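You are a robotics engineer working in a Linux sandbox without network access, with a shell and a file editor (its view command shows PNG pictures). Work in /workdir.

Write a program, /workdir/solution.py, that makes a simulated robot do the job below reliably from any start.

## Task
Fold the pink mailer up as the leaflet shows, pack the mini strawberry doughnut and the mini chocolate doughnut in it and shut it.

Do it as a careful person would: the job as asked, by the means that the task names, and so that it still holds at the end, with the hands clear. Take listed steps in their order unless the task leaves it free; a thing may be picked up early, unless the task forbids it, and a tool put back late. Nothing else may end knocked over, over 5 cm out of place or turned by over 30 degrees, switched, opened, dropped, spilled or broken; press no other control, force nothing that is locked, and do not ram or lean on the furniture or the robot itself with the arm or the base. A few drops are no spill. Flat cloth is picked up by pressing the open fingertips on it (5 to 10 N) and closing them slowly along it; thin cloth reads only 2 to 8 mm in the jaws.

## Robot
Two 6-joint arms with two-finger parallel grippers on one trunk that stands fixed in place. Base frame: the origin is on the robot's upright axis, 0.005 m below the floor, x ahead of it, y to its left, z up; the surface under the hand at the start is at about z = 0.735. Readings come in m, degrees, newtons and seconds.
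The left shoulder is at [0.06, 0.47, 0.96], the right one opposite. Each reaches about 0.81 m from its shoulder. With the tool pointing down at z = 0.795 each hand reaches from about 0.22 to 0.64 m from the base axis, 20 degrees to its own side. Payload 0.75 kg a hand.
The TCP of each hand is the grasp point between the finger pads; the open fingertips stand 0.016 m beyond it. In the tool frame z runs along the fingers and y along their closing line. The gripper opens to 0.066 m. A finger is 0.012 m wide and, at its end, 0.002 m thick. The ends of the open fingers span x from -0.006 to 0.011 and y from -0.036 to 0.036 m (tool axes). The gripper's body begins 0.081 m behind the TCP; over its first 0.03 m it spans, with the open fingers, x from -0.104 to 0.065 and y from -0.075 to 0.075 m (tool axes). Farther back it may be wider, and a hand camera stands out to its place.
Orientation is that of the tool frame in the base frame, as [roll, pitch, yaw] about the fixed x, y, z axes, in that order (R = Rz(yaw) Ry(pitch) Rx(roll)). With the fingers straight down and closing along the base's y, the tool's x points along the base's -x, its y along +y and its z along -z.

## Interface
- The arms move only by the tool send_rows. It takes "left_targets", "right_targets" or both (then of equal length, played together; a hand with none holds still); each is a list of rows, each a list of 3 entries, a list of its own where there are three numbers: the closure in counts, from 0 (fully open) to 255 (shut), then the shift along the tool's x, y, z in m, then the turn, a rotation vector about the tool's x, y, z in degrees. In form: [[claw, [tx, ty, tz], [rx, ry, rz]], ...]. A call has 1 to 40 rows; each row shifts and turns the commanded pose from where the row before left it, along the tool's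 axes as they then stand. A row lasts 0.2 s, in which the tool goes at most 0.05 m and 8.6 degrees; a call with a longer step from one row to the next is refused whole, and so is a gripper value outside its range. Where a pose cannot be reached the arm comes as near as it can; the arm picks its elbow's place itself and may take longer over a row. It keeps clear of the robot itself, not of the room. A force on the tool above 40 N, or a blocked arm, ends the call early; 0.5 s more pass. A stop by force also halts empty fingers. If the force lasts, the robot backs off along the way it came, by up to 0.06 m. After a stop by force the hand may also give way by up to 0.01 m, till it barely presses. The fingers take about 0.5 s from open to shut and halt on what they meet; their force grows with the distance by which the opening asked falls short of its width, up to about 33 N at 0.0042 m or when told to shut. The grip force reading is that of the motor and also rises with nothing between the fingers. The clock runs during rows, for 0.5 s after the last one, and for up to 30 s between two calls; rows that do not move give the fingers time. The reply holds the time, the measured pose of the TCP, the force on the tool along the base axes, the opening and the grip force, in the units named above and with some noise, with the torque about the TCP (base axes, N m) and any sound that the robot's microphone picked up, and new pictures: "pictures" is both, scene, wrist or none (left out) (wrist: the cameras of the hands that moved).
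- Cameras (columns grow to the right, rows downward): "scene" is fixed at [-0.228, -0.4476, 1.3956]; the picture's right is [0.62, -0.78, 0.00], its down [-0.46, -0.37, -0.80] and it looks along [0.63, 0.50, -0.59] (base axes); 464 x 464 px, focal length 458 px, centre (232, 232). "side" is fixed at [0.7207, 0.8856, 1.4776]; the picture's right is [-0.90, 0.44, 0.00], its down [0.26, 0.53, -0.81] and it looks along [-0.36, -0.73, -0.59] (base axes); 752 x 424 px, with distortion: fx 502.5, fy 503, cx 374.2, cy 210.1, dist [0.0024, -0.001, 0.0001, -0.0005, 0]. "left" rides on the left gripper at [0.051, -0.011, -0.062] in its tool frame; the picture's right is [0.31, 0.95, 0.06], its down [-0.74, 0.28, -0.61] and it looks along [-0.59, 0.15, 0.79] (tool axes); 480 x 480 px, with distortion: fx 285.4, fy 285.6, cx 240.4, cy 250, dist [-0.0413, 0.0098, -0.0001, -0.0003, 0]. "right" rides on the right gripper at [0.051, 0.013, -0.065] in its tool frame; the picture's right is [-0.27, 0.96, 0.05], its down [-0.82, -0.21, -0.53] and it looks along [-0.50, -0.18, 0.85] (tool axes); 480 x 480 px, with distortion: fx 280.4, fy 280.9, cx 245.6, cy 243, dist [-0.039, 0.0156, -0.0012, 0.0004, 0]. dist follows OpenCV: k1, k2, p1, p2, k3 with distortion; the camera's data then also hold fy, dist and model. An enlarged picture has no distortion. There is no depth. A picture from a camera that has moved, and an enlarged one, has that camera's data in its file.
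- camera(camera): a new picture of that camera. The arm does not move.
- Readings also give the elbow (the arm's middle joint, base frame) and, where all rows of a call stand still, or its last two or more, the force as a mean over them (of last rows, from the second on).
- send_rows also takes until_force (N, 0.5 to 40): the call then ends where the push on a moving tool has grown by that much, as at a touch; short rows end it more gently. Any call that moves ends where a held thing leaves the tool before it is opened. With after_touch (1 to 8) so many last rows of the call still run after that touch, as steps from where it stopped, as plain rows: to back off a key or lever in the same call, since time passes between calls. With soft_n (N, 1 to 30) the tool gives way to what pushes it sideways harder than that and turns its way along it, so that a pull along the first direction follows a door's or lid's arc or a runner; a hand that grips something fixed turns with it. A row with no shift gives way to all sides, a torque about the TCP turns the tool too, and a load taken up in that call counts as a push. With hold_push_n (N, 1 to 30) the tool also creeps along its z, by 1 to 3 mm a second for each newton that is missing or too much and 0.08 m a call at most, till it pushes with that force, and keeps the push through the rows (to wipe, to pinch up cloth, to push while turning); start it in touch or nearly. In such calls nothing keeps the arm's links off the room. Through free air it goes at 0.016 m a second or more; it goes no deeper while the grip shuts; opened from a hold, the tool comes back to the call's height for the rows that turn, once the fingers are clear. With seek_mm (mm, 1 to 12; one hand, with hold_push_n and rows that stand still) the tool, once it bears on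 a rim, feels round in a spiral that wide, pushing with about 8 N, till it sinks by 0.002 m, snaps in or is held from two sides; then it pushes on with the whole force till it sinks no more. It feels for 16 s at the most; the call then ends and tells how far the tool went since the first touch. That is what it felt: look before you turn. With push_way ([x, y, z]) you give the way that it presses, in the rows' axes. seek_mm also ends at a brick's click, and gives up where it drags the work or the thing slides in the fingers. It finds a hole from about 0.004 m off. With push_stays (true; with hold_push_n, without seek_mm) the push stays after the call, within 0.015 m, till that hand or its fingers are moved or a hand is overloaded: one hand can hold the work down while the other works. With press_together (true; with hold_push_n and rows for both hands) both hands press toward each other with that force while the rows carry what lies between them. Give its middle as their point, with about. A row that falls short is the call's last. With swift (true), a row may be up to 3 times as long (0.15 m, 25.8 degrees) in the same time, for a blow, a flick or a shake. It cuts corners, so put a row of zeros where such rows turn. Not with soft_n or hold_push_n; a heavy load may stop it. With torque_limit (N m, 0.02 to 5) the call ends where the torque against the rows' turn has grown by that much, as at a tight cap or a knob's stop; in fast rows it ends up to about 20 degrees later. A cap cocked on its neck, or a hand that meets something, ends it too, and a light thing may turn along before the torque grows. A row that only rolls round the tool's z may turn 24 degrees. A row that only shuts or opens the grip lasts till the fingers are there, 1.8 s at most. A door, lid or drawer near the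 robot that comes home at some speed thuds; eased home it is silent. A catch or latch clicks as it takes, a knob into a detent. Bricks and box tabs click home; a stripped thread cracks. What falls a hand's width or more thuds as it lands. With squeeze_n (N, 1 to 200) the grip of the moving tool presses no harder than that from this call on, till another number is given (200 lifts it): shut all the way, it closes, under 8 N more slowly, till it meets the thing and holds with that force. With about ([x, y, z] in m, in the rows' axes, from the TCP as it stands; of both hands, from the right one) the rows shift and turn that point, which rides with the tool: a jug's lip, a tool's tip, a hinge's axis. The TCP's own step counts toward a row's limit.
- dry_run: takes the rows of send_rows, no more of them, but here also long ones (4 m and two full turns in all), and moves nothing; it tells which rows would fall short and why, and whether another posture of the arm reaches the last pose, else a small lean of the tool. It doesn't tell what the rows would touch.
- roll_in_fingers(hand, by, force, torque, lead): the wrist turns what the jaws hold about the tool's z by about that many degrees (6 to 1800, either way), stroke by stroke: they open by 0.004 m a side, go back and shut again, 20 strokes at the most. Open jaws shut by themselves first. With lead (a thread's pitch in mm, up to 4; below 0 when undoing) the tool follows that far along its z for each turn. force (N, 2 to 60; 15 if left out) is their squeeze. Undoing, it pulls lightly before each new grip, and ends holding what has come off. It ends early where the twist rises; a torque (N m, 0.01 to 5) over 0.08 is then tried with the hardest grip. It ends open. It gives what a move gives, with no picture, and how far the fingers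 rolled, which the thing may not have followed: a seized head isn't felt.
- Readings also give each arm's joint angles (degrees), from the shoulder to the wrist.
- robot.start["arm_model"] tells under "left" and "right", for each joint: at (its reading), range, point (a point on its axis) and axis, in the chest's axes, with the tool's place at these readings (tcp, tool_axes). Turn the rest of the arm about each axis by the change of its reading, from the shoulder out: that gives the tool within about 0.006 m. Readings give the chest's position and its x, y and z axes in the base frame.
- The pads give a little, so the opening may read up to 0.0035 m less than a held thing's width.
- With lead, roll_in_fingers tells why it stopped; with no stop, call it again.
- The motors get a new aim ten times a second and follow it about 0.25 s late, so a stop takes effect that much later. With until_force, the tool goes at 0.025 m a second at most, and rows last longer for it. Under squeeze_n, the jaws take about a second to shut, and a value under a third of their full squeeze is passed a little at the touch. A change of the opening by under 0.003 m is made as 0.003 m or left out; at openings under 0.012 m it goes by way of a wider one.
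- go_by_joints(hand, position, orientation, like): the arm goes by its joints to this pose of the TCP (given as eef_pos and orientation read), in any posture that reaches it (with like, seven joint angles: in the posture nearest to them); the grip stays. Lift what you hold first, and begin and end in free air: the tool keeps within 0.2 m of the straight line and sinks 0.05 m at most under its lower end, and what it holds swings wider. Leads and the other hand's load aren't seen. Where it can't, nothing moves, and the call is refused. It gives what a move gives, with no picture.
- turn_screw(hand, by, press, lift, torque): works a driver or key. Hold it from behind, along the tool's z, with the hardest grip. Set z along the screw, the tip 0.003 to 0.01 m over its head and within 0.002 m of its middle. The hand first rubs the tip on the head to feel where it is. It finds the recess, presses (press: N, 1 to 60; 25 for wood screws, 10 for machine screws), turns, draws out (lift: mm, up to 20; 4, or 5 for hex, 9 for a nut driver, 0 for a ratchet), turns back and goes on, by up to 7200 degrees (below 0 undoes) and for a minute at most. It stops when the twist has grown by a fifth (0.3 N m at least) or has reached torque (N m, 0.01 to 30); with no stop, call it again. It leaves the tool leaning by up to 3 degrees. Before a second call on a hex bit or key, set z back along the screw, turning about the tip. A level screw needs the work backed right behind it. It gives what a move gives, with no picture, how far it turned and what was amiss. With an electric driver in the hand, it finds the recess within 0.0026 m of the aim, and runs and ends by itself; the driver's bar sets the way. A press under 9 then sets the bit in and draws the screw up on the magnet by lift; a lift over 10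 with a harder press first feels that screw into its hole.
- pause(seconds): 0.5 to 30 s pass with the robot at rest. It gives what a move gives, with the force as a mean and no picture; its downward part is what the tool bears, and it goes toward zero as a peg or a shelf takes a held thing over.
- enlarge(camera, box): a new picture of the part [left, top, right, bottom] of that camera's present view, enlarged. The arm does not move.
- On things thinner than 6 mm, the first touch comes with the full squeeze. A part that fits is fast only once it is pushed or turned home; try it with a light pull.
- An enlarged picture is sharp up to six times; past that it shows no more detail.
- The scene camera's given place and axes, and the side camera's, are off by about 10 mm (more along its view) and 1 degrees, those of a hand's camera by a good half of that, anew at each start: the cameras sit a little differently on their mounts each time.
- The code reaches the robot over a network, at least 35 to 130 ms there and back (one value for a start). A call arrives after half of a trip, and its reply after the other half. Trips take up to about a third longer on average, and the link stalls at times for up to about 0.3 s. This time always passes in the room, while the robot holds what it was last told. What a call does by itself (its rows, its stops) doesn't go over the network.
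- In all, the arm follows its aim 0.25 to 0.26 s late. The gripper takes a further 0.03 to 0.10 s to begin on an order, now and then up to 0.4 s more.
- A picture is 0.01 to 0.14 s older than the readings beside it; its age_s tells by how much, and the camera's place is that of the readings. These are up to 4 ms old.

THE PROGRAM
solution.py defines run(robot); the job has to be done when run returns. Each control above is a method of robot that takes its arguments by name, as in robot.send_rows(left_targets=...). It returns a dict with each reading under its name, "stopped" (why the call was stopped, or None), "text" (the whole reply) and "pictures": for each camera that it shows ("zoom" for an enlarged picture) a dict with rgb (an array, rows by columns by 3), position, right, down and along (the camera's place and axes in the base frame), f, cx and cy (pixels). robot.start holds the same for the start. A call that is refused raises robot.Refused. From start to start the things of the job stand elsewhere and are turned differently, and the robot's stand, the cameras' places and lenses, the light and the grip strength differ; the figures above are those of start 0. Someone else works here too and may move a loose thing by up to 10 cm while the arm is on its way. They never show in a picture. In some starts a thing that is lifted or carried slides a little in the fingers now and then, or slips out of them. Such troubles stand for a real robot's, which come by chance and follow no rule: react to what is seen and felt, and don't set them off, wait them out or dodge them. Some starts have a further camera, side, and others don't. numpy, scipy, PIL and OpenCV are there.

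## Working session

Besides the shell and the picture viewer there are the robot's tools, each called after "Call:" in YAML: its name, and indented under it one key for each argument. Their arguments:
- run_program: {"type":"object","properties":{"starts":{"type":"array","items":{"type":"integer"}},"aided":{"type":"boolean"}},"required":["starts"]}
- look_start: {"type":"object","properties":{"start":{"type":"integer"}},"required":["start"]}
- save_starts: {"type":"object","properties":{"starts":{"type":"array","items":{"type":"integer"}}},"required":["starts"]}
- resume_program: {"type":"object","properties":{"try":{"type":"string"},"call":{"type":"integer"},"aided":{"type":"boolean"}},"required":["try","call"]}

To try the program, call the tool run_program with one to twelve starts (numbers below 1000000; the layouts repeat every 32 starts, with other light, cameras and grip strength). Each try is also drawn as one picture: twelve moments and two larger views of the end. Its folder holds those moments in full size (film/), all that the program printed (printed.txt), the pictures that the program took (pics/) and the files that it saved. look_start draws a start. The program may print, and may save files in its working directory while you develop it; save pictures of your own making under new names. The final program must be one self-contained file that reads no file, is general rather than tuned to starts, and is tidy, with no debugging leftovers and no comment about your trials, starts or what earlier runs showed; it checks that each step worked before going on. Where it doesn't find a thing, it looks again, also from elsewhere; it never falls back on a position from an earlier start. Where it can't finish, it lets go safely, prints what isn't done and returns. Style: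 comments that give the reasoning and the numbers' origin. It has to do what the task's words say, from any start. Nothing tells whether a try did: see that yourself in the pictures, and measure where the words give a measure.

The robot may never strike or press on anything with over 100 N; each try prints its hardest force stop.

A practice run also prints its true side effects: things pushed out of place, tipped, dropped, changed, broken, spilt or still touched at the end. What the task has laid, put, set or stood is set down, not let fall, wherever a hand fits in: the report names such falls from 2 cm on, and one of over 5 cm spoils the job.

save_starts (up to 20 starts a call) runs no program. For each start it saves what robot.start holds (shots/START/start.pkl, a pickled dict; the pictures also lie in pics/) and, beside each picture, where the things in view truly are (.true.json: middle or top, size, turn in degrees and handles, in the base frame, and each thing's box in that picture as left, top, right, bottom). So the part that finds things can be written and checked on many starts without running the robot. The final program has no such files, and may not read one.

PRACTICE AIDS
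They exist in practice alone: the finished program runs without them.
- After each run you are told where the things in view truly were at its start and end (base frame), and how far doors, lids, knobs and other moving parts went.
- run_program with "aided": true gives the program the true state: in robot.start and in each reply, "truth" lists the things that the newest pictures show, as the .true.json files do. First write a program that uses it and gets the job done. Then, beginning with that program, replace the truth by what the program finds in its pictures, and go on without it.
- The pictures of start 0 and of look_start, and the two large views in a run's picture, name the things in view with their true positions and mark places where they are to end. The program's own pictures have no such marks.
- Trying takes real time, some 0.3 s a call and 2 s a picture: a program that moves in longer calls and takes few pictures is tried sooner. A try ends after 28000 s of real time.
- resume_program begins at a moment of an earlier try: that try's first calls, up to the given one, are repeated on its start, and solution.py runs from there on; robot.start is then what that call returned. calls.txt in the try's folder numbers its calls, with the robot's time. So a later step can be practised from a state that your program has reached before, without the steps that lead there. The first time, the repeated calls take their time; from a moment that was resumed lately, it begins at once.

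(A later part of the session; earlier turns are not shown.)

```bash
cd /workdir && cat src/d_sight.py src/e_find.py src/f_bench.py
```

```text
# ---------------------------------------------------------------- seeing

DARK = 48  # the robot is darker than this in every channel
COLOUR_CELLS = (40, 40, 26)


def small_motion(six):
    return Pose(six[:3], cv2.Rodrigues(np.radians(six[3:]))[0])


def sample(image, pixels, outside=0.0):
    """The image's values at an array (1-D or 2-D) of pixel positions."""
    grid = np.asarray(pixels, np.float32)
    values = cv2.remap(image, grid.reshape(-1, grid.shape[-2], 2), None, cv2.INTER_LINEAR, borderValue=outside)
    return values.reshape(grid.shape[:-1] + image.shape[2:])


def rough_pink(rgb):
    """The well lit pink: it lacks green, as red tables do too, but these are much darker in blue."""
    red, green, blue = rgb.transpose(2, 0, 1)
    tinted = (red * blue > 1.1 * green**2) & (red > 1.1 * green) & (red > 70)
    level = np.percentile(blue[tinted], 95) if tinted.any() else 0
    return (tinted & (blue > 0.75 * level)).astype(np.float32)


def colour_bins(rgb):
    """Each pixel's cell in a table of colours by redness, blueness and brightness (all logarithmic)."""
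    red, green, blue = np.log(rgb).transpose(2, 0, 1)
    cells = (25 * (red - green + 0.4), 25 * (blue - green + 1), 8 * (green - 2.5))
    return np.ravel_multi_index([cell.astype(int) for cell in cells], COLOUR_CELLS, mode="clip")


class View:
    """One picture of a hand camera."""

    def __init__(self, arm, reply):
        picture = reply["pictures"][arm.name]
        self.arm, self.q = arm, arm.read(reply)
        axes = np.column_stack([picture[k] for k in ("right", "down", "along")])
        self.mount = arm.tcp(self.q).inverse() * Pose(1e3 * np.array(picture["position"]), axes)
        self.nudge = np.zeros(6)  # lets the view be matched on its own while the arm's errors are unknown
        self.focal = vec(picture["f"], picture.get("fy", picture["f"]))
        self.centre = vec(picture["cx"], picture["cy"]) - 0.5
        self.distortion = picture.get("dist", np.zeros(5))[:4]
        self.rgb = cv2.GaussianBlur(picture["rgb"].astype(np.float32), (0, 0), 0.8) + 4
        # Cut edges of the card are dark too, but thinner than any part of the robot.
        dark = cv2.morphologyEx((self.rgb.max(2) < DARK).astype(np.uint8), cv2.MORPH_OPEN, np.ones((5, 5)))
        self.open = 1 - cv2.dilate(dark | self.plate(), np.ones((5, 5))).astype(np.float32)
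        self.colours = colour_bins(self.rgb)
        self.pink = rough_pink(self.rgb) if arm.palette is None else arm.palette[self.colours]

    def pose(self):
        return self.arm.true_tcp(self.q) * self.mount * small_motion(self.arm.camera_error + self.nudge)

    def plate(self):
        """The pixels that the robot's plate may hide, which is too light to be told by its colour."""
        camera, (rows, columns) = self.pose(), np.indices(self.rgb.shape[:2], np.float32)
        rays = np.dstack([(np.dstack([columns, rows]) - self.centre) / self.focal, np.ones_like(rows)]) @ camera.r.T
        run = rays[..., 0] / np.maximum(-rays[..., 2], 1e-3)
        ahead = np.minimum(*[run * max(camera.p[2] - z, 0) for z in (PLATE_LOW, PLATE_TOP)])
        return camera.p[0] + ahead < PLATE_FRONT + 12

    def project(self, points):
        return self.pixels(self.pose().inverse()(points))

    def pixels(self, seen):
        """Pixel positions of points given in the camera's axes."""
        k1, k2, p1, p2 = self.distortion
        x, y = (np.clip(seen[..., i] / np.maximum(seen[..., 2], 1), -20, 20) for i in (0, 1))
        rr = np.minimum(x * x + y * y, 3)
        gain = 1 + k1 * rr + k2 * rr * rr + 2 * (p1 * y + p2 * x)
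        return np.stack([x * gain + p2 * rr, y * gain + p1 * rr], -1) * self.focal + self.centre


def edge_samples():
    """Points every 4 mm along the panels' outlines: their panel, place and outward direction."""
    rows = []
    for k, panel in enumerate(PANELS.values()):
        corners = np.array(panel.outline, np.float32)
        sense = np.sign(cv2.contourArea(corners, oriented=True))
        for a, b in zip(corners, np.roll(corners, -1, 0)):
            count, (du, dv) = int(np.linalg.norm(b - a) / 4), sense * unit(b - a)
            rows += [(k, *(a + (b - a) * (i + 0.5) / count), 0, dv, -du, 0) for i in range(count)]
    rows = np.array(rows)
    return rows[:, 0].astype(int), rows[:, 1:4], rows[:, 4:]


def panel_chart():
    """For each square millimetre of the flat blank, the number of its panel."""
    chart = np.full((600, 600), -1, np.int32)
    for k, panel in enumerate(PANELS.values()):
        cv2.fillPoly(chart, [np.rint(np.array(panel.outline) + 300).astype(np.int32)], k)
    return chart.T


EDGE_PANEL, EDGE_POINT, EDGE_OUT = edge_samples()
CHART = panel_chart()
Edges = namedtuple("Edges", "panel point pixel normal")


def panels_seen(mailer, view):
    """The panels' turns and shifts in the camera's axes, as arrays."""
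    camera = view.pose().inverse()
    poses = mailer.panel_poses().values()
    return camera.r @ np.array([pose.r for pose in poses]), camera([pose.p for pose in poses])


def placed(turns, shifts, panel, point):
    return np.einsum("nij,nj->ni", turns[panel], point) + shifts[panel]


def first_hit(turns, eyes, faces, rays):
    """The number of the panel that each ray meets first, or -1."""
    local = rays @ turns
    depth = (faces - eyes[:, 2])[:, None] / (local[..., 2] + 1e-9)
    cell = np.clip(eyes[:, None, :2] + depth[..., None] * local[..., :2] + 300.5, 0, 599).astype(int)
    met = (CHART[cell[..., 0], cell[..., 1]] == np.arange(len(turns))[:, None]) & (depth > 0)
    return np.where(met.any(0), np.where(met, depth, np.inf).argmin(0), -1)


def expected_edges(mailer, view, inner):
    """The mailer's outline as it should show in the view; with `inner`, also edges before other panels."""
    turns, shifts = panels_seen(mailer, view)
    eyes = -np.einsum("nji,nj->ni", turns, shifts)
    faces = CARD * (eyes[:, 2] > CARD / 2)
    point = EDGE_POINT + faces[EDGE_PANEL, None] * Z
    seen = placed(turns, shifts, EDGE_PANEL, point)
    pixel = view.pixels(seen)
    along, out = (view.pixels(placed(turns, shifts, EDGE_PANEL, point + step)) - pixel
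                  for step in (np.cross(Z, EDGE_OUT), EDGE_OUT))
    normal = along[:, ::-1] * (1, -1) / (np.linalg.norm(along, axis=1)[:, None] + 1e-9)
    normal *= np.sign((normal * out).sum(1))[:, None]
    rays, aside = seen / np.maximum(seen[:, 2:], 1), np.pad(normal / view.focal, ((0, 0), (0, 1)))
    shows = first_hit(turns, eyes, faces, rays - 3 * aside) == EDGE_PANEL
    beyond = first_hit(turns, eyes, faces, rays + 4 * aside)
    flush = np.abs((turns[beyond, :, 2] * turns[EDGE_PANEL, :, 2]).sum(1)) > 0.9
    shows &= (beyond < 0) | (inner & ~flush)
    shows &= (seen[:, 2] > 40) & (sample(view.open, pixel) > 0.99)
    return Edges(EDGE_PANEL[shows], point[shows], pixel[shows], normal[shows])


def find_edges(view, edges, reach):
    """How far (px) along its normal each edge is found from where it was expected; nan if it is not."""
    if not len(edges.panel):
        return np.zeros(0)
    step = 0.25 if reach < 6 else 1.0
    offsets = np.arange(-reach - 3, reach + 3.01, step)
    line = edges.pixel[:, None] + edges.normal[:, None] * offsets[:, None]
    if reach < 6:
        rgb = sample(view.rgb, line)
        slope = np.linalg.norm(gaussian_filter1d(rgb, 0.7 / step, axis=1, order=1), axis=2) / step
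        strength = slope / (np.linalg.norm(rgb, axis=2).max(1)[:, None] + 1)
        begins = sample(view.pink, line - 2.5 * edges.normal[:, None]) > 0.3
    else:
        strength = -gaussian_filter1d(sample(view.pink, line), 2, axis=1, order=1) / 3
        begins = True
    peak = (strength >= np.roll(strength, 1, 1)) & (strength >= np.roll(strength, -1, 1)) & (strength > 0.03)
    merit = strength * (1 - 0.4 * np.abs(offsets) / reach) * (peak & begins & (np.abs(offsets) <= reach))
    found = offsets[merit.argmax(1)]
    good = merit.max(1) > 0
    for beside in (-3, 3):
        good &= sample(view.open, edges.pixel + edges.normal * (found + beside)[:, None]) > 0.99
    return np.where(good, found, np.nan)


def match(mailer, view, reach):
    """The edges that are found, with the pixels at which they are."""
    edges = expected_edges(mailer, view, inner=reach < 6)
    found = find_edges(view, edges, reach)
    edges = edges._replace(pixel=edges.pixel + edges.normal * found[:, None])
    return Edges(*(column[np.isfinite(found)] for column in edges))


def misfit(mailer, view, edges):
    seen = placed(*panels_seen(mailer, view), edges.panel, edges.point)
    return ((view.pixels(seen) - edges.pixel) * edges.normal).sum(1)


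def support(mailer, views):
    """The share of the expected outline that is found where it should be."""
    found = np.concatenate([find_edges(view, expected_edges(mailer, view, False), 2) for view in views])
    return np.isfinite(found).sum() / (len(found) + 10)


class Unknown:
    """An entry of an array or a dict that a fit may change, and by about how much."""

    def __init__(self, holder, key, spread):
        self.holder, self.key, self.spread, self.expected = holder, key, spread, holder[key]

    def add(self, change):
        self.holder[self.key] += change * self.spread

    def stray(self):
        return (self.holder[self.key] - self.expected) / self.spread


def unknowns(array, *spreads):
    return [Unknown(array, i, spread) for i, spread in enumerate(spreads) if spread]


def adjust(mailer, matches, free, noise, rounds=3):
    """Robust Gauss-Newton steps that lay the model on the matched edges; `noise` is in pixels."""
    def errors():
        return np.concatenate([misfit(mailer, view, edges) for view, edges in matches.items()]) / noise

    for _ in range(rounds):
        error, columns = errors(), []
        for unknown in free:
            unknown.add(1e-3)
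            columns.append((errors() - error) / 1e-3)
            unknown.add(-1e-3)
        slopes, stray = np.array(columns), vec(*[unknown.stray() for unknown in free])
        change = np.zeros(len(free))
        for _ in range(8):
            # Neighbouring samples err alike, so each counts for a fifth.
            weighted = slopes * 0.2 / (1 + (error + change @ slopes)**2)
            change = -np.linalg.solve(weighted @ slopes.T + np.eye(len(free)), weighted @ error + stray)
        for unknown, amount in zip(free, change):
            unknown.add(amount)


def fit(mailer, views, free, reaches):
    """Matches and adjusts in turn, each time looking less far from the model's edges."""
    for reach in reaches:
        matches = {view: match(mailer, view, reach) for view in views}
        adjust(mailer, matches, free, reach / 5, rounds=1)
    return matches


def covers(mailer, views, shrink=1):
    """For each view the mask of the pixels that the model covers, made smaller by `shrink`."""
    poses = mailer.panel_poses()
    corners = [poses[name]([(u, v, CARD / 2) for u, v in panel.outline]) for name, panel in PANELS.items()]
    ends, corners = np.cumsum([len(c) for c in corners])[:-1], np.vstack(corners)
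    for view in views:
        mask = np.zeros(view.open[::shrink, ::shrink].shape, np.uint8)
        for polygon in np.split((16 / shrink * view.project(corners)).astype(np.int32), ends):
            cv2.fillPoly(mask, [polygon], 1, shift=4)
        yield view, mask


def overlap(mailer, views):
    """How many more pink pixels than others the model covers, at a quarter of the resolution."""
    return sum((mask * (2 * view.pink[::4, ::4] - 1) * view.open[::4, ::4]).sum()
               for view, mask in covers(mailer, views, 4))


def learn_palette(mailer, views):
    """Learns from one camera's views of the flat blank which colours are the mailer's."""
    card, room = np.zeros((2, np.prod(COLOUR_CELLS)))
    margin = np.ones((25, 25))
    for view, mask in covers(mailer, views):
        lit = view.rgb[cv2.erode(mask, margin) * view.open > 0][None]
        # Panels that stand up later get less light, and show a deeper pink.
        for shade in np.linspace(-0.9, 0.1, 9):
            for depth in (0, 0.3):
                shaded = lit * np.exp(shade * vec(1 - depth, 1, 1))
                card += np.bincount(colour_bins(shaded).ravel(), minlength=card.size) * (1 + shade)**2 / 4
        room += np.bincount(view.colours[cv2.dilate(mask, margin) == 0], minlength=room.size)
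    card, room = (gaussian_filter(counts.reshape(COLOUR_CELLS), (1, 1, 0.5)).ravel() for counts in (card, room))
    views[0].arm.palette = (card / (card + room + 1e-5 * card.sum() + 1e-9)).astype(np.float32)
    for view in views:
        view.pink = view.arm.palette[view.colours]


def climb(mailer, views, free):
    """Changes one unknown at a time, in ever smaller steps, as long as the overlap grows."""
    best = overlap(mailer, views)
    for step in (1, 0.5, 0.25, 0.12):
        before = -np.inf
        while best > before:
            before = best
            for unknown in free:
                for change in (step, -step):
                    unknown.add(change)
                    score = overlap(mailer, views)
                    if score > best + 2:
                        best = score
                        break
                    unknown.add(-change)
    return best


# ---------------------------------------------------------------- finding the things

def pinkest_point(views, table):
    """The middle of the largest pink area on the table."""
    grid = table_grid((400, 0, table), (320, 600), 10)
    pink = cv2.GaussianBlur(from_above(views, grid, lambda view: view.pink), (0, 0), 7)
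    return grid.reshape(-1, 3)[pink.argmax()]


def table_grid(centre, half, cell):
    xs, ys = (np.arange(-h, h + cell / 2, cell) for h in half)
    return np.stack(np.meshgrid(xs, ys, [0.0], indexing="ij"), -1)[:, :, 0] + centre


def from_above(views, grid, measure):
    """The mean over the views of an image that is made of each, at the grid's points; 0 where none sees them."""
    total, weight = 0, 1e-3
    for view in views:
        pixels = view.project(grid)
        shows = sample(view.open, pixels) > 0.99
        total, weight = total + shows * sample(measure(view), pixels), weight + shows
    return (total / weight).astype(np.float32)


def find_blank(views, table):
    """The flat blank, to a centimetre or two."""
    middle, tries = pinkest_point(views, table), []
    for yaw in range(-150, 181, 30):
        mailer = Mailer((*middle - turn(Z, yaw) @ BLANK_MIDDLE, yaw))
        tries.append((climb(mailer, views, unknowns(mailer.place, 30, 30, 0, 12)), mailer))
    return max(tries, key=lambda t: t[0])[1]


def calibrate(mailer, views):
    """Finds the arms' errors and the blank's place from views of it.

    The spreads follow the robot's description: the hands lie some mm and 2 to 6 degrees from
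    where they are read, their cameras about 5 mm and half a degree from where they are given.
    """
    arms, matches = dict.fromkeys(view.arm for view in views), {}
    for view in views:
        fit(mailer, [view], unknowns(view.nudge, 15, 15, 15, 4, 4, 4), (45, 35, 25, 15))
    for arm in arms:
        learn_palette(mailer, [view for view in views if view.arm is arm])
    for view in views:
        found = fit(mailer, [view], unknowns(view.nudge, 15, 15, 15, 4, 4, 4), (25, 15, 8, 4, 3))
        if support(mailer, [view]) > 0.7:
            matches.update(found)
        view.nudge[:] = 0
    if any(sum(view.arm is arm for view in matches) < 7 for arm in arms):
        raise Trouble("the flat blank is not seen well enough")
    free = unknowns(mailer.place, 30, 30, 15, 10)
    for arm in arms:
        for errors, spreads in ((arm.q_error, np.radians([0.7, 0.7, 0.7, 2, 1.3, 2])), (arm.base_error, (3, 3, 3)),
                                (arm.camera_error, (4, 4, 8, 0.4, 0.4, 0.4))):
            errors[:] = 0
            free += unknowns(errors, *spreads)
    for noise in (10, 2, 0.5):
        adjust(mailer, matches, free, noise, rounds=2)
    # One place explains all the views only if nobody has moved the blank between them.
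    if sum(np.median(np.abs(misfit(mailer, view, edges))) > 1.5 for view, edges in matches.items()) > 2:
        raise Trouble("the views of the blank do not agree")
    for arm in arms:
        learn_palette(mailer, [view for view in matches if view.arm is arm])


def refit(mailer, views, unsure):
    """Lays the model on the views, where it was or else up to 100 mm away. Tells whether it fits."""
    def settle(shift, spread):
        trial = Mailer(mailer.place + (*shift, 0, 0))
        trial.angles.update(mailer.angles)
        loose = unknowns(trial.place, spread, spread, 0, spread / 3) + [Unknown(trial.angles, k, 20) for k in unsure]
        firm = [Unknown(trial.angles, k, 3) for k in PANELS if k != "floor" and k not in unsure]
        climb(trial, views, loose)
        fit(trial, views, loose + firm, (14, 10, 7, 4, 3, 2))
        return support(trial, views), trial

    tries = [settle((0, 0), 10)]
    if tries[0][0] < 0.6:
        tries += [settle(80 * turn(Z, angle)[:2, 0], 30) for angle in range(0, 360, 60)]
    share, best = max(tries, key=lambda t: t[0])
    refit.share = share
    if share < 0.5:
        return False
    mailer.place[:] = best.place
    mailer.angles.update(best.angles)
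    return True


def yellowness(view):
    red, green, blue = view.rgb.transpose(2, 0, 1)
    return np.minimum(red, 1.25 * green) - blue


def whiteness(view):
    darker = view.rgb[..., :2].min(2)
    return np.clip((darker - 85) / 60, 0, 1) * (1 - view.pink)


def find_leaflet(mailer, views):
    """The frame of the leaflet's foot, x into it: a white band 420 mm long with the table before and beside it."""
    middle, best = mailer.frame()(BLANK_MIDDLE), (0.4, None)
    table = from_above(views, table_grid(middle, (700, 700), 5), whiteness)
    for yaw in range(-50, 51, 2):
        frame = Pose(middle, turn(Z, yaw))
        grid = frame(table_grid((310, 0, 0), (190, 500), 5))
        white = sample(table, (grid - middle + 700)[..., 1::-1] / 5)
        band, patch = cv2.blur(white, (84, 3)), cv2.blur(white, (6, 3))
        beside = np.roll(patch, 49, 1) + np.roll(patch, -49, 1)
        score = (band - np.roll(band, 3, 0) - 0.25 * beside)[3:, 49:-49]
        if score.max() > best[0]:
            best = score.max(), Pose(grid[3:, 49:-49].reshape(-1, 3)[score.argmax()], frame.r) * Pose(-7.5 * X)
    if not best[1]:
        raise Trouble("the leaflet is not found")
    return best[1]


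def find_table_sides(views, leaflet):
    """Where the table ends to the right and to the left, along the leaflet's y: the sharpest long steps in colour."""
    grid = leaflet(table_grid((-170, 0, 0), (160, 540), 4))
    profile = np.column_stack([np.median(from_above(views, grid, lambda view: view.rgb[..., c]), axis=0)
                               for c in range(3)])
    steps = np.linalg.norm(gaussian_filter1d(np.log(profile + 10), 1, axis=0, order=1), axis=1)
    steps *= gaussian_filter1d(1.0 * (profile[:, 0] == 0), 1) == 0
    ys = np.linspace(-540, 540, len(steps))
    return [ys[np.argmax(steps * (side * ys > 290) / (np.abs(ys) + 1))] for side in (-1, 1)]


def doughnut_spots(mailer, views, leaflet):
    """Yellow spots of a doughnut's size on the table round the mailer, the clearest first."""
    cell, middle = 4, mailer.frame()(BLANK_MIDDLE)
    grid = table_grid((450, 0, middle[2] + 20), (300, 600), cell)
    yellow = cv2.morphologyEx(from_above(views, grid, yellowness), cv2.MORPH_CLOSE, np.ones((4, 4)))
    yellow = cv2.GaussianBlur(yellow, (0, 0), 8 / cell)
    around = [np.roll(yellow, np.rint(48 / cell * turn(Z, a)[:2, 0]).astype(int), (0, 1)) for a in range(0, 360, 30)]
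    score = yellow - np.sort(around, 0)[-2]
    score[np.linalg.norm(grid - middle, axis=2) > 540] = 0
    behind = leaflet.inverse()(grid)
    score[(behind[..., 0] > 0) & (np.abs(behind[..., 1]) < 210 + behind[..., 0])] = 0
    peaks = (score == cv2.dilate(score, np.ones((15, 15)))) & (score > 8)
    return [spot - 20 * Z for spot in grid[peaks][np.argsort(-score[peaks])]]


Doughnut = namedtuple("Doughnut", "p yaw")  # the middle of its foot, and the way to a flat side of its pack


def measure_doughnut(views, near):
    """The doughnut within 30 mm of a point, from close views; None if there is none.

    Seen from above it is a warm disc of 25 mm radius, 16 mm over the table. Its darker
    label runs from the middle to a flat side of the square pack.
    """
    grid = table_grid(near + 16 * Z, (60, 60), 1)
    warm = from_above(views, grid, lambda view: view.rgb[..., 0] - view.rgb[..., 2])
    slopes = np.stack(np.gradient(cv2.GaussianBlur(warm, (0, 0), 1)), -1)
    slopes /= np.linalg.norm(slopes, axis=2, keepdims=True) + 4
    offset = table_grid((0, 0, 0), (30, 30), 1)[..., :2]
    radius = np.linalg.norm(offset, axis=2) + 1e-9
    ring = np.exp(-0.5 * (radius - 24.5)**2)
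    score = -sum(cv2.matchTemplate(slopes[..., i].copy(), (ring * offset[..., i] / radius).astype(np.float32),
                                   cv2.TM_CCORR) for i in (0, 1)) / ring.sum()
    centre = grid[30:-30, 30:-30].reshape(-1, 3)[score.argmax()]
    spokes = centre + np.array([[turn(Z, a)[:, 0] * r for r in range(10, 23)] for a in range(0, 360, 3)])
    label = gaussian_filter1d(np.percentile(from_above(views, spokes, yellowness), 75, axis=1), 5, mode="wrap")
    return Doughnut(centre - 16 * Z, 3.0 * label.argmin()) if score.max() > 0.3 else None


# ---------------------------------------------------------------- looking and letting go

TABLE_GUESS = 735  # from the robot's description; the true height comes with the calibration
# Views of the whole table from above the leaflet's top: fingertip place and azimuth, for the left hand.
SURVEY = (((300, 260, 290), 0), ((330, 200, 290), -50), ((330, 400, 290), -30))
WIDER_SURVEY = (((380, 330, 290), 30), ((250, 150, 300), -20), ((420, 300, 290), -90))
# Views of the blank that between them turn every joint as far as the work will.
CALIBRATION = (((0, 60, 0), -90, 100, 330), ((0, 0, 0), -40, 85, 330), ((0, 100, 0), 0, 100, 260),
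               ((60, 60, 0), -90, 85, 250, -90), ((40, 0, 0), -90, 55, 300, -90), ((30, 0, 0), -90, 65, 330),
               ((0, -80, 0), -90, 75, 260), ((0, 40, 0), -120, 75, 280), ((-30, 30, 0), -80, 60, 300, 90),
               ((-20, 20, 0), -85, 30, 380, 90), ((40, 0, 0), -95, 30, 380, -90))
# Where a free hand waits and watches, and where else it looks from when that is not enough.
WATCH = (sighting((35, 0, 50), -78, 64, 390), sighting((35, 0, 50), -55, 75, 400), sighting((35, 0, 50), -95, 52, 380))


class Bench:
    """Knows where the things are, and keeps that up to date."""

    def __init__(self, robot):
        self.rig = Rig(robot)
        self.mailer = self.table_sides = None
        self.doughnuts = []  # those that still lie on the table
        self.at_work = set()  # the arms that are near the things

    def hands(self, side):
        """The hand on that side of the mailer and the other one, seen as if it were the left side."""
        return [Hand(self.rig, self.rig.arms[s], self.mailer.frame, side) for s in (side, -side)]

    def hand_at(self, arm, origin):
        """A hand seen from a point of the table, along the robot's axes, as if it were the left one."""
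        return Hand(self.rig, arm, lambda: Pose(origin), arm.side)

    def picture(self, arm):
        return View(arm, {**self.rig.reading, **self.rig.robot.camera(camera=arm.name)})

    def survey(self, stations):
        """Pictures of the whole table. The first station keeps the hands apart, wherever they start."""
        hands, views = [self.hand_at(arm, TABLE_GUESS * Z) for arm in self.rig.arms.values()], []
        hands.sort(key=lambda hand: hand.pose().p[1])
        for place, azimuth in stations:
            for hand in hands:
                hand.travel(To(place, aim(azimuth, 90), OPEN))
                views.append(self.picture(hand.arm))
        return views

    def find_and_calibrate(self, stations):
        """Finds the blank and the leaflet, and uses the blank's known outline to calibrate both arms."""
        overview = self.survey(stations)
        self.mailer = find_blank(overview, TABLE_GUESS)
        self.rig.leaflet = find_leaflet(self.mailer, overview)
        views = list(overview)
        for arm in self.rig.arms.values():
            hand = self.hand_at(arm, self.mailer.frame()(BLANK_MIDDLE))
            for sight in CALIBRATION:
                way, low = sighting(*sight), sight[2] < 45
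                if hand.can(way, low):
                    hand.travel(way, low)
                    views.append(self.picture(arm))
            self.hand_at(arm, TABLE_GUESS * Z).travel(To(SURVEY[-1][0], aim(SURVEY[-1][1], 90)))
        calibrate(self.mailer, views)
        self.rig.leaflet = find_leaflet(self.mailer, overview)
        self.table_sides = find_table_sides(overview, self.rig.leaflet)
        return overview

    def watch(self, arm, station=0):
        x, y, z, _ = self.mailer.place
        hand, way = self.hand_at(arm, vec(np.clip(x, 300, 400), y, z)), WATCH[station]
        if np.linalg.norm(hand.pose().p - way.p) > 15:
            hand.travel(way)

    def approach(self, hand, way, flipped=False):
        """Brings a hand from where it watches to the start of its work."""
        hand.travel(way, flipped)
        self.at_work.add(hand.arm)

    def withdraw(self, hand, width=None):
        """Lets go, backs out along the fingers and goes to watch."""
        hand = self.hands(hand.arm.side)[0]
        hand.move(To(force=NO_FORCE), To(width=width), dwell=0.4)
        here = hand.pose()
        out = To(here.p, here.r).back(70)
        aside = To((min(out.p[0], 60), max(out.p[1], 230), max(out.p[2], 130)), here.r)
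        hand.move(out, pace=15)
        hand.move(aside if hand.can(aside, hand.arm.now.q[4] < 0) else To(out.p + 60 * Z), pace=25)
        self.at_work.discard(hand.arm)
        self.watch(hand.arm)

    def see(self, *unsure):
        """Measures the mailer's place and creases anew; the creases named may be far from what is expected."""
        views = []
        for station in range(len(WATCH)):
            for arm in self.rig.arms.values():
                if arm not in self.at_work:
                    self.watch(arm, station)
                    views.append(self.picture(arm))
            if refit(self.mailer, views, unsure):
                return
        raise Trouble("the mailer is not seen as it should be")

    def find_doughnuts(self, count, overview=None):
        """The doughnuts that lie on the table."""
        for stations in (SURVEY, WIDER_SURVEY + SURVEY):
            spots = doughnut_spots(self.mailer, overview or self.survey(stations), self.rig.leaflet)
            found, overview = [], None
            for spot in spots[:count + 2]:
                doughnut = self.look_at_doughnut(spot)
                self.watch(self.nearer_arm(spot))
                if doughnut and all(np.linalg.norm(doughnut.p - other.p) > 40 for other in found):
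                    found.append(doughnut)
                if len(found) == count:
                    return found
        raise Trouble("a doughnut is not found")

    def nearer_arm(self, point):
        return self.rig.arms[1 if self.mailer.frame().inverse()(point)[1] > 0 else -1]

    def look_at_doughnut(self, near):
        """Measures a doughnut from two sides; the hand stays above it."""
        hand, views = self.hand_at(self.nearer_arm(near), near), []
        for azimuth, dip in ((-20, 95), (-80, 95), (-20, 70), (-60, 70), (-40, 55)):
            way = sighting((0, 0, 16), azimuth, dip, 215)
            if len(views) < 2 and hand.can(way):
                hand.travel(way)
                views.append(self.picture(hand.arm))
        return measure_doughnut(views, near) if views else None
```

```bash
cd /workdir && cat src/g_job.py src/h_plan.py
```

```text
# ---------------------------------------------------------------- the job
# Every move is written for the mailer's left side: "near" is the hand on that side, "far" the other.

WALL_SENSE = {"back": 1, "front": -1}
HOLDS = ((-20, -30, aim(90, 55, -90)), (-20, -10, aim(90, 75, -90, -20)), (-20, -10, aim(115, 80, -90, -22)),
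         (-10, 10, aim(65, 85, -90, -22)), (-20, -35, aim(70, 45, -90)))


def wall_grip(wall, angle, press=2.0):
    """A grip on a wall from the side, over its flat ear, with the hand 28 degrees up in the wall's plane."""
    sense, fold = WALL_SENSE[wall], crease(wall, angle)
    return To(fold((sense * (FLOOR_U + 58), 76.5 + 2.5 * sense, CARD / 2)),
              fold.r @ aim(-90 - 28 * sense, 0, -90 * sense), 0, -press * Z)


def scoop(wall, angle, v=88, z=0):
    """The lower finger of the open hand under a wall; the hand rolls with the wall as far as the table lets it."""
    sense, fold = WALL_SENSE[wall], crease(wall, angle)
    azimuth = -90 if wall == "back" else np.interp(angle, (0, 60), (-115, -90))
    r = aim(azimuth, np.interp(angle, (0, 45, 90), (28, 20, 22)), sense * (0.65 * angle - 90))
    return To(fold((sense * (FLOOR_U + 55), v, z)), r, OPEN, fold.r @ Z * min(angle / 8, 2.6), sense)


def over_ear(wall):
    return To((WALL_SENSE[wall] * 80, 150, 70), aim(-90, 85, -90), 30, finger=1)


def floor_hold(far, wall):
    """Where the shut fingertips press the floor while a wall is raised, and the pose above that."""
    for u, v, r in HOLDS if wall == "back" else [(0, -10, aim(90, 70, -90))]:
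        ways = To((u, v, CARD + 5 * abs(r[2, 0]) + 1.5 * abs(r[2, 1])), r, 0), To((u, v, 90), r, 0)
        if all(far.can(way) for way in ways):
            return ways
    return None


def lid_pose(back, lid):
    return crease("back", back) * crease("lid", lid)


class Job(Bench):

    def grip(self, hand, way, what):
        """Shuts the jaws on the card; they read 1.7 mm or more on it and 0 beside it."""
        hand.move(way, dwell=0.8)
        if hand.width() < 0.8:
            raise Trouble(f"the grip on the {what} missed")

    def slide_to(self, place):
        """Presses both open fingertips on the floor and slides the mailer over the table."""
        arm = self.rig.arms[1 if self.mailer.place[1] > 0 else -1]
        hand, start = self.hands(arm.side)[0], self.mailer.place
        r = aim(-70 - arm.side * (start[3] + place[3]) / 2, 70)
        self.approach(hand, To((50, 0, 60), r, OPEN))
        hand.move(To((50, 0, 15)), pace=15)
        hand.move(To((50, 0, CARD + 1.7)), To(force=-7 * Z), pace=3)
        for self.mailer.place in np.linspace(start, place, 3)[1:]:
            hand.move(To((50, 0, CARD + 1.7), r), pace=6)
            self.note('slid', hand)
        self.withdraw(hand)
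        self.see()

    # ------------------------------------------------------------ front and back wall

    def hold_floor(self, far, wall):
        ways = floor_hold(far, wall)
        if not ways:
            raise Trouble("there is no room to hold the blank down")
        self.approach(far, ways[1])
        far.move(To(ways[0].p + 15 * Z), pace=15)
        far.move(ways[0], To(force=-14 * Z), pace=3)

    def lift_ear(self, near, wall, push):
        """Presses a pad on the ear's edge and takes it up by friction; it springs back to about 20 degrees."""
        start, edge = over_ear(wall), vec(WALL_SENSE[wall] * 80, EAR_END, 0)
        bite, arc = edge - 2 * Y, [crease((wall + " ear", 1), angle) for angle in range(7, 64, 7)]
        self.approach(near, start)
        near.move(start._replace(p=edge + (0, 8, 8)))
        near.move(To(edge + 5 * Y, force=-2 * Z, finger=1), To(edge + Y, finger=1),
                  To(bite, force=(0, -push, -2), finger=1), To(), To(),
                  *[To(fold(bite), force=fold.r @ Y * -push, finger=1) for fold in arc], pace=12)
        near.shift((0, 25, 12))
        self.withdraw(near)

    def scoop_wall(self, wall, side):
        """Raises a flat wall: a finger slides under its lifted ear, takes the wall up, and the jaws shut on it."""
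        near, far = self.hands(side)
        ear = wall + " ear", side
        self.hold_floor(far, wall)
        self.see()
        for push in (5, 6.5, 8):
            if self.mailer.angles[ear] < 12:
                self.lift_ear(near, wall, push)
                self.mailer.angles[ear] = 18
                self.see(ear)
        if self.mailer.angles[ear] < 12:
            raise Trouble(f"the {wall} wall's ear does not come up")
        self.approach(near, scoop(wall, 0, 145, 40).back(70), flipped=True)
        near.move(scoop(wall, 0, 145, 12), pace=15)
        near.move(scoop(wall, 0, 142, 2), scoop(wall, 0, 93, 2), *[scoop(wall, a) for a in (10, 20, 30)], pace=4.5)
        grip, top = wall_grip(wall, 68), scoop(wall, 68)
        near.move(scoop(wall, 45), scoop(wall, 58), *[top._replace(p=grip.p, r=grip.r, width=w) for w in (OPEN, 8)])
        self.mailer.angles.update({wall: 68, ear: 0})
        self.grip(near, grip, wall + " wall")
        far.shift(20 * Z)
        self.withdraw(far)

    def take_wall(self, wall, side):
        """Ends with the near hand gripping the wall."""
        near, angle = self.hands(side)[0], self.mailer.angles[wall]
        if angle < 25:
            self.scoop_wall(wall, side)
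        else:
            grip = wall_grip(wall, max(angle, 50))
            self.approach(near, grip.back(110, 60), flipped=True)
            near.move(grip.back(0, 60))
            self.grip(near, grip, wall + " wall")
        return near

    def turn_wall(self, near, wall, angle, press=2.0, dwell=0.0):
        start, self.mailer.angles[wall] = max(self.mailer.angles[wall], 50), angle
        near.move(*[wall_grip(wall, a, p) for a, p in np.linspace((start, 2), (angle, press), 9)[1:]], dwell=dwell)

    def bring_to(self, place, side):
        """Raises the back wall and drags the blank by it. The wall is left leaning back, out of the way."""
        near = self.take_wall("back", side)
        self.turn_wall(near, "back", 88)
        for self.mailer.place in np.linspace(self.mailer.place, place, 4)[1:]:
            near.move(wall_grip("back", 88))
        self.turn_wall(near, "back", 50, press=0)
        self.withdraw(near, 40)
        self.see("back")

    def fold_wall(self, wall, side, peak):
        """A crease keeps a little over half of its fold, and more the longer it is held."""
        near = self.take_wall(wall, side)
        self.turn_wall(near, wall, peak, dwell=6)
        self.turn_wall(near, wall, 80 if wall == "front" else 64, press=0)
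        self.withdraw(near, 40)
        self.see(wall)

    # ------------------------------------------------------------ ears and side walls

    def hold_front(self, side):
        """The far hand takes the front wall from above, sets it upright and presses the box on the table."""
        def grip(angle):
            return To(crease("front", angle)((-FLOOR_U - 52, -48, CARD / 2)), aim(90, 55, 0, 90 - angle), 0)

        near, far = self.hands(side)
        if far.arm in self.at_work:
            return
        if near.arm in self.at_work:
            self.withdraw(near, 40)
            self.see()
        way = grip(self.mailer.angles["front"])
        self.approach(far, way.back(110, 40))
        far.move(way.back(0, 40), pace=12)
        self.grip(far, way, "front wall")
        far.move(grip(88)._replace(force=-10 * Z))
        self.mailer.angles["front"] = 88
        self.see()

    def push_round(self, near, pusher, peak):
        """Folds a standing ear or wing with the shut fingertips; pusher(angle, push) gives their pose."""
        near.move(pusher(0, 0), *[pusher(angle, 1) for angle in np.linspace(10, peak, 13)], pace=6, dwell=5)
        near.move(*[pusher(angle, push) for angle, push in np.linspace((peak, 1), (90, 0), 5)])
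        self.withdraw(near)

    def fold_ear(self, wall, side, peak):
        def pusher(angle, push, reach=35, gap=0):
            fold = crease(wall, self.mailer.angles[wall]) * crease((wall + " ear", 1), angle)
            return To(fold((sense * (FLOOR_U + 14), EAR_V + reach, -tip_radius(angle) - gap)),
                      aim(-90 + sense * (5 + angle / 10), 38, -90 * sense), 0, fold.r @ Z * 1.6 * push)

        near, sense = self.hands(side)[0], WALL_SENSE[wall]
        self.hold_front(side)
        outside = pusher(0, 0, 70, 12)
        self.approach(near, outside._replace(p=outside.p + (0, 70, 70)), flipped=True)
        near.move(outside, pusher(0, 0, 50, 10), pusher(0, 0, 35, 8), pace=15)
        self.mailer.angles[wall + " ear", side] = 90
        self.push_round(near, pusher, peak)
        self.see((wall + " ear", side), "back")

    def roll_side(self, side):
        """Stands a side wall up, rolls it over the ears and drives its tab into the slot."""
        def under(outer, roll, along, dip, width, push):
            top = min(0.85 * roll, 105)
            fold = crease(("outer", 1), outer) * crease(("top", 1), top) * crease(("inner", 1), roll - top)
            return To(fold((-10, INNER_V + along, -1)), aim(-90, dip, -90, 5), width, fold.r @ Z * push, -1)

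        near, far = self.hands(side)
        self.hold_front(side)
        # The holding hand tips the box by 5 degrees, so that the fingertips get under the flap's end.
        self.approach(near, To((-10, 262, 110), aim(-90, 48, -90), 0))
        near.move(To((-10, 258, 20)), pace=20)
        held = far.pose()
        tipped = Pose((0, -FLOOR_V, 6), turn(X, 5)) * Pose(FLOOR_V * Y) * held
        far.move(To(force=NO_FORCE), To(tipped.p, tipped.r), pace=3)
        near.move(To((-10, 255, 4)), To((-10, 218, 4)))
        far.move(To(held.p, held.r), To(force=-10 * Z), pace=3)
        # One finger pushes the flap up and over while the other passes above it, into the box.
        near.move(*[under(*pose) for pose in (
            (20, 10, 42, 35, 0, 0), (45, 14, 40, 25, 0, 0), (70, 16, 40, 20, 66, 1), (90, 20, 40, 20, 66, 1),
            (90, 45, 40, 25, 66, 2), (90, 70, 40, 35, 66, 2), (90, 95, 40, 45, 64, 2))])
        near.move(*[under(*pose) for pose in (
            (90, 112, 42, 55, 58, 2), (90, 130, 46, 68, 50, 2), (90, 145, 52, 82, 44, 2), (90, 156, 60, 92, 38, 2))],
                  pace=4)
        self.note('rolled', near)
        # The double wall is pinched at its foot; tilting the pinch shears the inner wall down into the slot.
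        near.move(To((-10, 95, 12), aim(-90, 92, -90, 5), 34, NO_FORCE, 1), pace=3)
        near.move(*[To((-10, 95, 13), width=width, finger=1) for width in (28, 24, 20, 16, 12, 9)], dwell=0.4)
        near.move(To(width=0), dwell=1)
        self.note('pinch', near)
        near.move(To(r=aim(-90, 104, -90, 5), force=-6 * Z), dwell=1)
        self.note('tilt', near)
        near.move(To(r=aim(-90, 92, -90, 5), width=26, force=NO_FORCE), dwell=0.6)
        near.shift(-20 * near.pose().r[:, 2])
        self.mailer.angles.update({("outer", side): 88, ("top", side): 82, ("inner", side): 99})
        self.withdraw(near)
        self.see(("outer", side), ("inner", side))

    def press_strip(self, side, force, dwell=0.0):
        """Presses on a side wall's top with both fingertips: that seats the tab, and it holds the box."""
        hand, r = self.hands(side)[0], aim(-90, 28, 180)
        self.approach(hand, To((0, 170, 130), r, 55))
        hand.move(To((0, 88, 95)), pace=15)
        hand.move(To((0, 86, 78.5)), To(force=-force * Z), pace=3, dwell=dwell)
        return hand

    def square_up(self, side):
        """Pushes the back wall upright; once the tabs are seated its ears keep it so."""
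        def pusher(angle, push, gap=0):
            fold = crease("back", angle)
            return To(fold((FLOOR_U + 60, 78, -5 - gap)), aim(-108, 22, -90), 0, fold.r @ Z * push)

        near, far = self.hands(side)
        self.hold_front(side)
        start = self.mailer.angles["back"]
        outside = pusher(start, 0, 8)
        self.approach(near, outside._replace(p=outside.p + (45, 85, 70)), flipped=True)
        near.move(outside, pace=15)
        near.move(pusher(start, 0), *[pusher(angle, 5) for angle in np.linspace(start + 3, 93, 4)], pace=4, dwell=5)
        self.note('squared', near)
        self.mailer.angles["back"] = 87
        near.shift(10 * X)
        self.withdraw(near)
        self.note('let go')
        self.withdraw(far, 40)
        self.see("back")
        hands = [self.press_strip(s, 13, dwell=3) for s in (side, -side)]
        self.mailer.angles.update({(name, s): 90 for name in ("outer", "top", "inner") for s in (1, -1)})
        for hand in hands:
            hand.shift((0, 10, 20))
            self.withdraw(hand)
        self.see("back")

    # ------------------------------------------------------------ doughnuts

    def grasp_for(self, doughnut, leans):
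        """A hand and its orientation for taking a doughnut by two flat sides of its pack, or None."""
        own = self.nearer_arm(doughnut.p)
        for arm in (own, self.rig.arms[-own.side]):
            hand = self.hand_at(arm, doughnut.p)
            for lean in leans:
                for askew, quarter in product((0, 15, -15), (45, -45, 135, 225)):
                    r = turn(Z, (arm.side * doughnut.yaw + 45) % 90 + quarter + askew) @ aim(-90, 90, 90, lean)
                    if hand.can(To(5 * Z, r)) and hand.can(To(100 * Z, r)):
                        return hand, r
        return None

    def pick(self, doughnut, leans):
        """Takes a doughnut, far more lightly than the 7 N that dent it."""
        grasp = self.grasp_for(doughnut, leans)
        if not grasp:
            raise Trouble("a doughnut is out of reach")
        hand, r = grasp
        self.approach(hand, To(100 * Z, r, OPEN))
        hand.move(To(45 * Z), pace=20)
        hand.move(To(5 * Z), pace=6)
        hand.move(To(width=0), dwell=2, squeeze_n=3)
        self.note('picked', hand)
        if hand.width() < 40:
            raise Trouble("the grip on a doughnut missed")
        return hand

    def set_down(self, hand):
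        if hand.width() < 40:
            raise Trouble("a doughnut has slipped out")
        hand.move(To(width=min(OPEN, hand.width() + 9)), dwell=0.8)
        hand.move(To(), squeeze_n=200)
        hand.shift(-30 * hand.pose().r[:, 2])

    def put_aside(self, doughnut, spot):
        """Carries a doughnut just above the table, turning it only if the hand needs that."""
        hand = self.pick(doughnut, (0, -15, 15, -28, 28, -40, 40))
        to, held = hand.from_base(Pose(spot)).p, hand.pose().r
        ways = [To(share * to + 18 * Z, turn(Z, yaw) @ held)
                for share in (1, 0.7, 0.4, 0) for yaw in (0, 30, -30, 60, -60, 90, -90)]
        hand.shift(13 * Z)
        hand.travel(next((way for way in ways if hand.can(way)), To(18 * Z, held)))
        hand.shift(-13 * Z, pace=5)
        self.set_down(hand)
        self.withdraw(hand)

    def pack(self, doughnut, v):
        """The hand leans off the lid, and toward the middle as far as its tapering fingers need."""
        side = self.pick(doughnut, [15]).arm.side
        hand, v = self.hands(side)[0], side * v
        tilt = 0.8 * (v - np.clip(v, -24, 24))
        hand.shift(20 * Z)
        hand.travel(To((-10, 250, 25), turn(Z, 15) @ aim(-90, 90, 90, 15)))
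        hand.move(To((-20, 170, 90)), To((-20, 100, 90)), To((-2, v, 90), aim(-90, 90 + tilt, 90, 15)), pace=12)
        hand.move(To((-2, v, CARD + 5 + 0.35 * abs(tilt))), pace=5)
        self.note('in', hand)
        self.set_down(hand)
        self.withdraw(hand)
        self.see()

    # ------------------------------------------------------------ lid

    def fold_wing(self, side, peak):
        def pusher(angle, push, reach=42, gap=0):
            fold = lid * crease(("wing", 1), angle)
            return To(fold((168, WING_V + reach, -tip_radius(angle) - gap)), aim(-85 + angle / 10, 15, -90), 0,
                      fold.r @ Z * 1.7 * push)

        near, far = self.hands(side)
        angles = self.mailer.angles
        # The far hand grips across the crease between lid and flap, which makes the two one stiff board.
        lid = lid_pose(angles["back"], angles["lid"])
        grip = To(lid((197, -60, CARD / 2)), lid.r @ aim(140, 0, 90), 0)
        self.approach(far, grip.back(110, 40), flipped=True)
        far.move(grip.back(0, 40), pace=12)
        self.grip(far, grip._replace(force=-4 * Z), "lid")
        self.see()
        lid = lid_pose(angles["back"], angles["lid"])
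        self.approach(near, pusher(0, 0, 130, 14))
        near.move(pusher(0, 0, 70, 12), pusher(0, 0, 42, 10), pace=15)
        angles["wing", side] = 95
        self.push_round(near, pusher, peak)
        self.withdraw(far, 40)
        self.see(("wing", side))

    def shut(self, side):
        def clamp(back, lid, flap, force=NO_FORCE):
            fold = lid_pose(back, lid) * crease("flap", flap)
            return To(fold((FLAP_U + 28, 70, CARD / 2)), fold.r @ aim(-80, 0, 90), 0, force)

        def on_lid(back, lid, gap=0, force=NO_FORCE):
            return To(lid_pose(back, lid)((FLAP_U - 14, -10, -3 - gap)), aim(90, 50, 90), 0, force)

        near, far = self.hands(side)
        angles = self.mailer.angles
        self.press_strip(-side, 12)
        self.see()
        back, lid, flap = (angles[name] for name in ("back", "lid", "flap"))
        grip = clamp(back, lid, flap)
        self.approach(near, grip.back(120, 40))
        near.move(grip.back(0, 40), pace=12)
        self.grip(near, grip, "tuck flap")
        angles.update(lid=65, flap=100)
        near.move(*[clamp(back, lid, f) for f in np.linspace(flap, 100, 9)[1:]])
        self.note('folded', near)
        near.move(*[clamp(*pose) for pose in np.linspace((back, lid, 100), (84, 50, 106), 7)[1:]])
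        self.note('above', near, zoom=1)
        near.move(clamp(84, 58, 106), clamp(84, 66, 105), clamp(86, 68, 103, (-2, 0, -3)), pace=4, dwell=3)
        self.note('in', near, zoom=1)
        far.shift((0, -10, 20))
        far.move(To((0, -120, 150)), pace=20)
        far.travel(on_lid(86, 67, 40))
        far.move(on_lid(86, 67, 5))
        far.move(on_lid(86, 68, 0, -2 * Z), pace=3)
        self.note('touch', far)
        near.move(To(force=NO_FORCE), To(near.pose().p + (-4, 0, 2), width=12), dwell=0.6)
        self.withdraw(near)
        self.note('out', far)
        far.move(on_lid(88, 88, 0, -2 * Z), on_lid(89, 91, 0, -4 * Z), pace=4)
        angles.update(back=89, lid=91, flap=90)
        self.note('down', far)
        self.press_strip(side, 12)
        far.move(on_lid(90, 92, 0, (-3, 0, -6)), dwell=6)
        self.note('pressed', far)
        far.shift(40 * Z)
        self.withdraw(far)
        near.shift((0, 10, 20))
        self.withdraw(near)
        self.see("lid")


def tip_radius(angle):
    """From the middle of the shut fingertips to a panel that has turned about them: they are 10 by 2.6 mm."""
    return 5 * abs(np.cos(np.radians(angle))) + 1.3 * np.sin(np.radians(angle))


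# ---------------------------------------------------------------- the order of the work

WORK_X = 354  # here the hands clear both the robot's plate and the leaflet


def near_blank(points, places, gap):
    """Whether points are that near the flat blank at any of the places."""
    distance = cv2.distanceTransform(np.pad(CHART < 0, 100, constant_values=1).astype(np.uint8), cv2.DIST_L2, 5)
    return np.any([sample(distance, frame_at(place).inverse()(points)[:, 1::-1] + 400, outside=1e3) < gap
                   for place in places], axis=0)


class Plan(Job):
    """Chooses where to work, and goes through the steps, each until it is seen to be done."""

    def get_bearings(self):
        for stations in (SURVEY, SURVEY, WIDER_SURVEY + SURVEY):
            try:
                self.doughnuts = self.find_doughnuts(2, self.find_and_calibrate(stations))
                break
            except Trouble as trouble:
                print("Looking again:", trouble)
        else:
            raise Trouble("the things of the job are not found")
        _, y, z, _ = self.mailer.place
        self.place = vec(WORK_X, np.clip(0.4 * y, -60, 60), z, 0)
        # The walls are worked from the side with more table, unless the leaflet is close on that side.
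        gaps = {s: leaflet_gap(self.rig.leaflet, frame_at(self.place)([(215, s * v, 130) for v in (150, 250, 350)])).min()
                for s in (1, -1)}
        self.side = max(gaps, key=lambda s: (min(gaps[s], 30), s * y))

    def flat_place(self):
        """The work place, drawn back as far as the flat lid needs to stay off the leaflet."""
        place = self.place.copy()
        place[0] = np.clip(self.mailer.place[0], 260, 310)
        while place[0] > 230 and leaflet_gap(self.rig.leaflet, frame_at(place)(EDGE_POINT)).min() < 15:
            place[0] -= 5
        return place

    def in_the_way(self, points):
        """Whether a doughnut there would be met by the blank or a low hand: their swept areas, widened by 30 mm."""
        def within(place, u_to, v_from, v_to):
            u, v, _ = frame_at(place).inverse()(points).T
            return (u < u_to) & (self.side * v > v_from) & (self.side * v < v_to)

        met = within(self.place, 80, -430, 430) | within(self.place, 128, -352, 352) | within(self.place, 235, -175, 270)
        if self.mailer.angles["back"] < 25:
            flat = self.flat_place()
            met |= near_blank(points, [flat], 35) | within(flat, 170, 0, 312)
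        return met

    def parking_spot(self, doughnut, blocked):
        """The nearest free spot of the table within easy reach, if possible one that stays free."""
        def with_margin(test):
            return np.any([test(spots + 9 * way) for way in (X, -X, Y, -Y)], axis=0)

        spots = table_grid((420, 0, doughnut.p[2]), (160, 520), 10).reshape(-1, 3)
        x, y, _ = self.rig.leaflet.inverse()(spots).T
        free = (x > -350) & (x < 120) & (y > self.table_sides[0] + 50) & (y < self.table_sides[1] - 50)
        free &= (leaflet_gap(self.rig.leaflet, spots) > 42) & ~with_margin(blocked)
        free &= np.linalg.norm((spots - self.nearer_arm(doughnut.p).shoulder)[:, :2], axis=1) < 575
        for other in self.doughnuts:
            free &= (np.linalg.norm(spots - other.p, axis=1) > 100) | (other is doughnut)
        if not free.any():
            raise Trouble("there is no room to put a doughnut aside")
        cost = np.linalg.norm(spots - doughnut.p, axis=1) + 300 * with_margin(self.in_the_way)
        return spots[free][cost[free].argmin()]

    def look_again(self, index):
        """A doughnut as it lies now; it may have been moved."""
        doughnut = self.look_at_doughnut(self.doughnuts[index].p)
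        if doughnut:
            self.doughnuts[index] = doughnut
            return doughnut
        self.doughnuts = self.find_doughnuts(len(self.doughnuts))
        raise Trouble("a doughnut has been moved")

    def clear_the_way(self, blocked):
        def troublesome():
            return [i for i, d in enumerate(self.doughnuts) if blocked(d.p[None])[0] or not self.grasp_for(d, [15])]

        def move_one(_):
            index = troublesome()[0]
            doughnut = self.look_again(index)
            spot = self.parking_spot(doughnut, blocked)
            self.put_aside(doughnut, spot)
            self.doughnuts[index] = doughnut._replace(p=spot)
            self.look_again(index)
            self.watch(self.nearer_arm(spot))

        self.achieve("the doughnuts are out of the way", lambda: not troublesome(), move_one, tries=6)

    def lies_at(self, place, slack):
        return bool(np.all(np.abs(self.mailer.place - place) < slack * vec(8, 20, 1, 3)))

    def achieve(self, what, done, act, tries=3):
        for attempt in range(tries):
            if done():
                return
            try:
                act(attempt)
            except Trouble as trouble:
                print("Trying again:", trouble)
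                self.let_go()
                self.see(*[name for name, angle in self.mailer.angles.items() if angle > 10])
        if not done():
            raise Trouble("it is not so that " + what)

    def let_go(self):
        for arm in sorted(self.at_work, key=lambda arm: np.linalg.norm(arm.now.force)):
            hand = self.hands(arm.side)[0]
            self.withdraw(hand, max(25, hand.width() + 10) if hand.width() > 0.8 else None)

    def set_out(self):
        def slide(_):
            sweep = np.linspace(self.mailer.place, flat, 8)
            self.clear_the_way(lambda points: near_blank(points, sweep, 35))
            self.see()
            self.slide_to(flat)

        flat = self.flat_place()
        self.achieve("the blank lies square before the robot", lambda: self.lies_at(flat, 2), slide, tries=4)
        self.clear_the_way(self.in_the_way)
        self.see()
```

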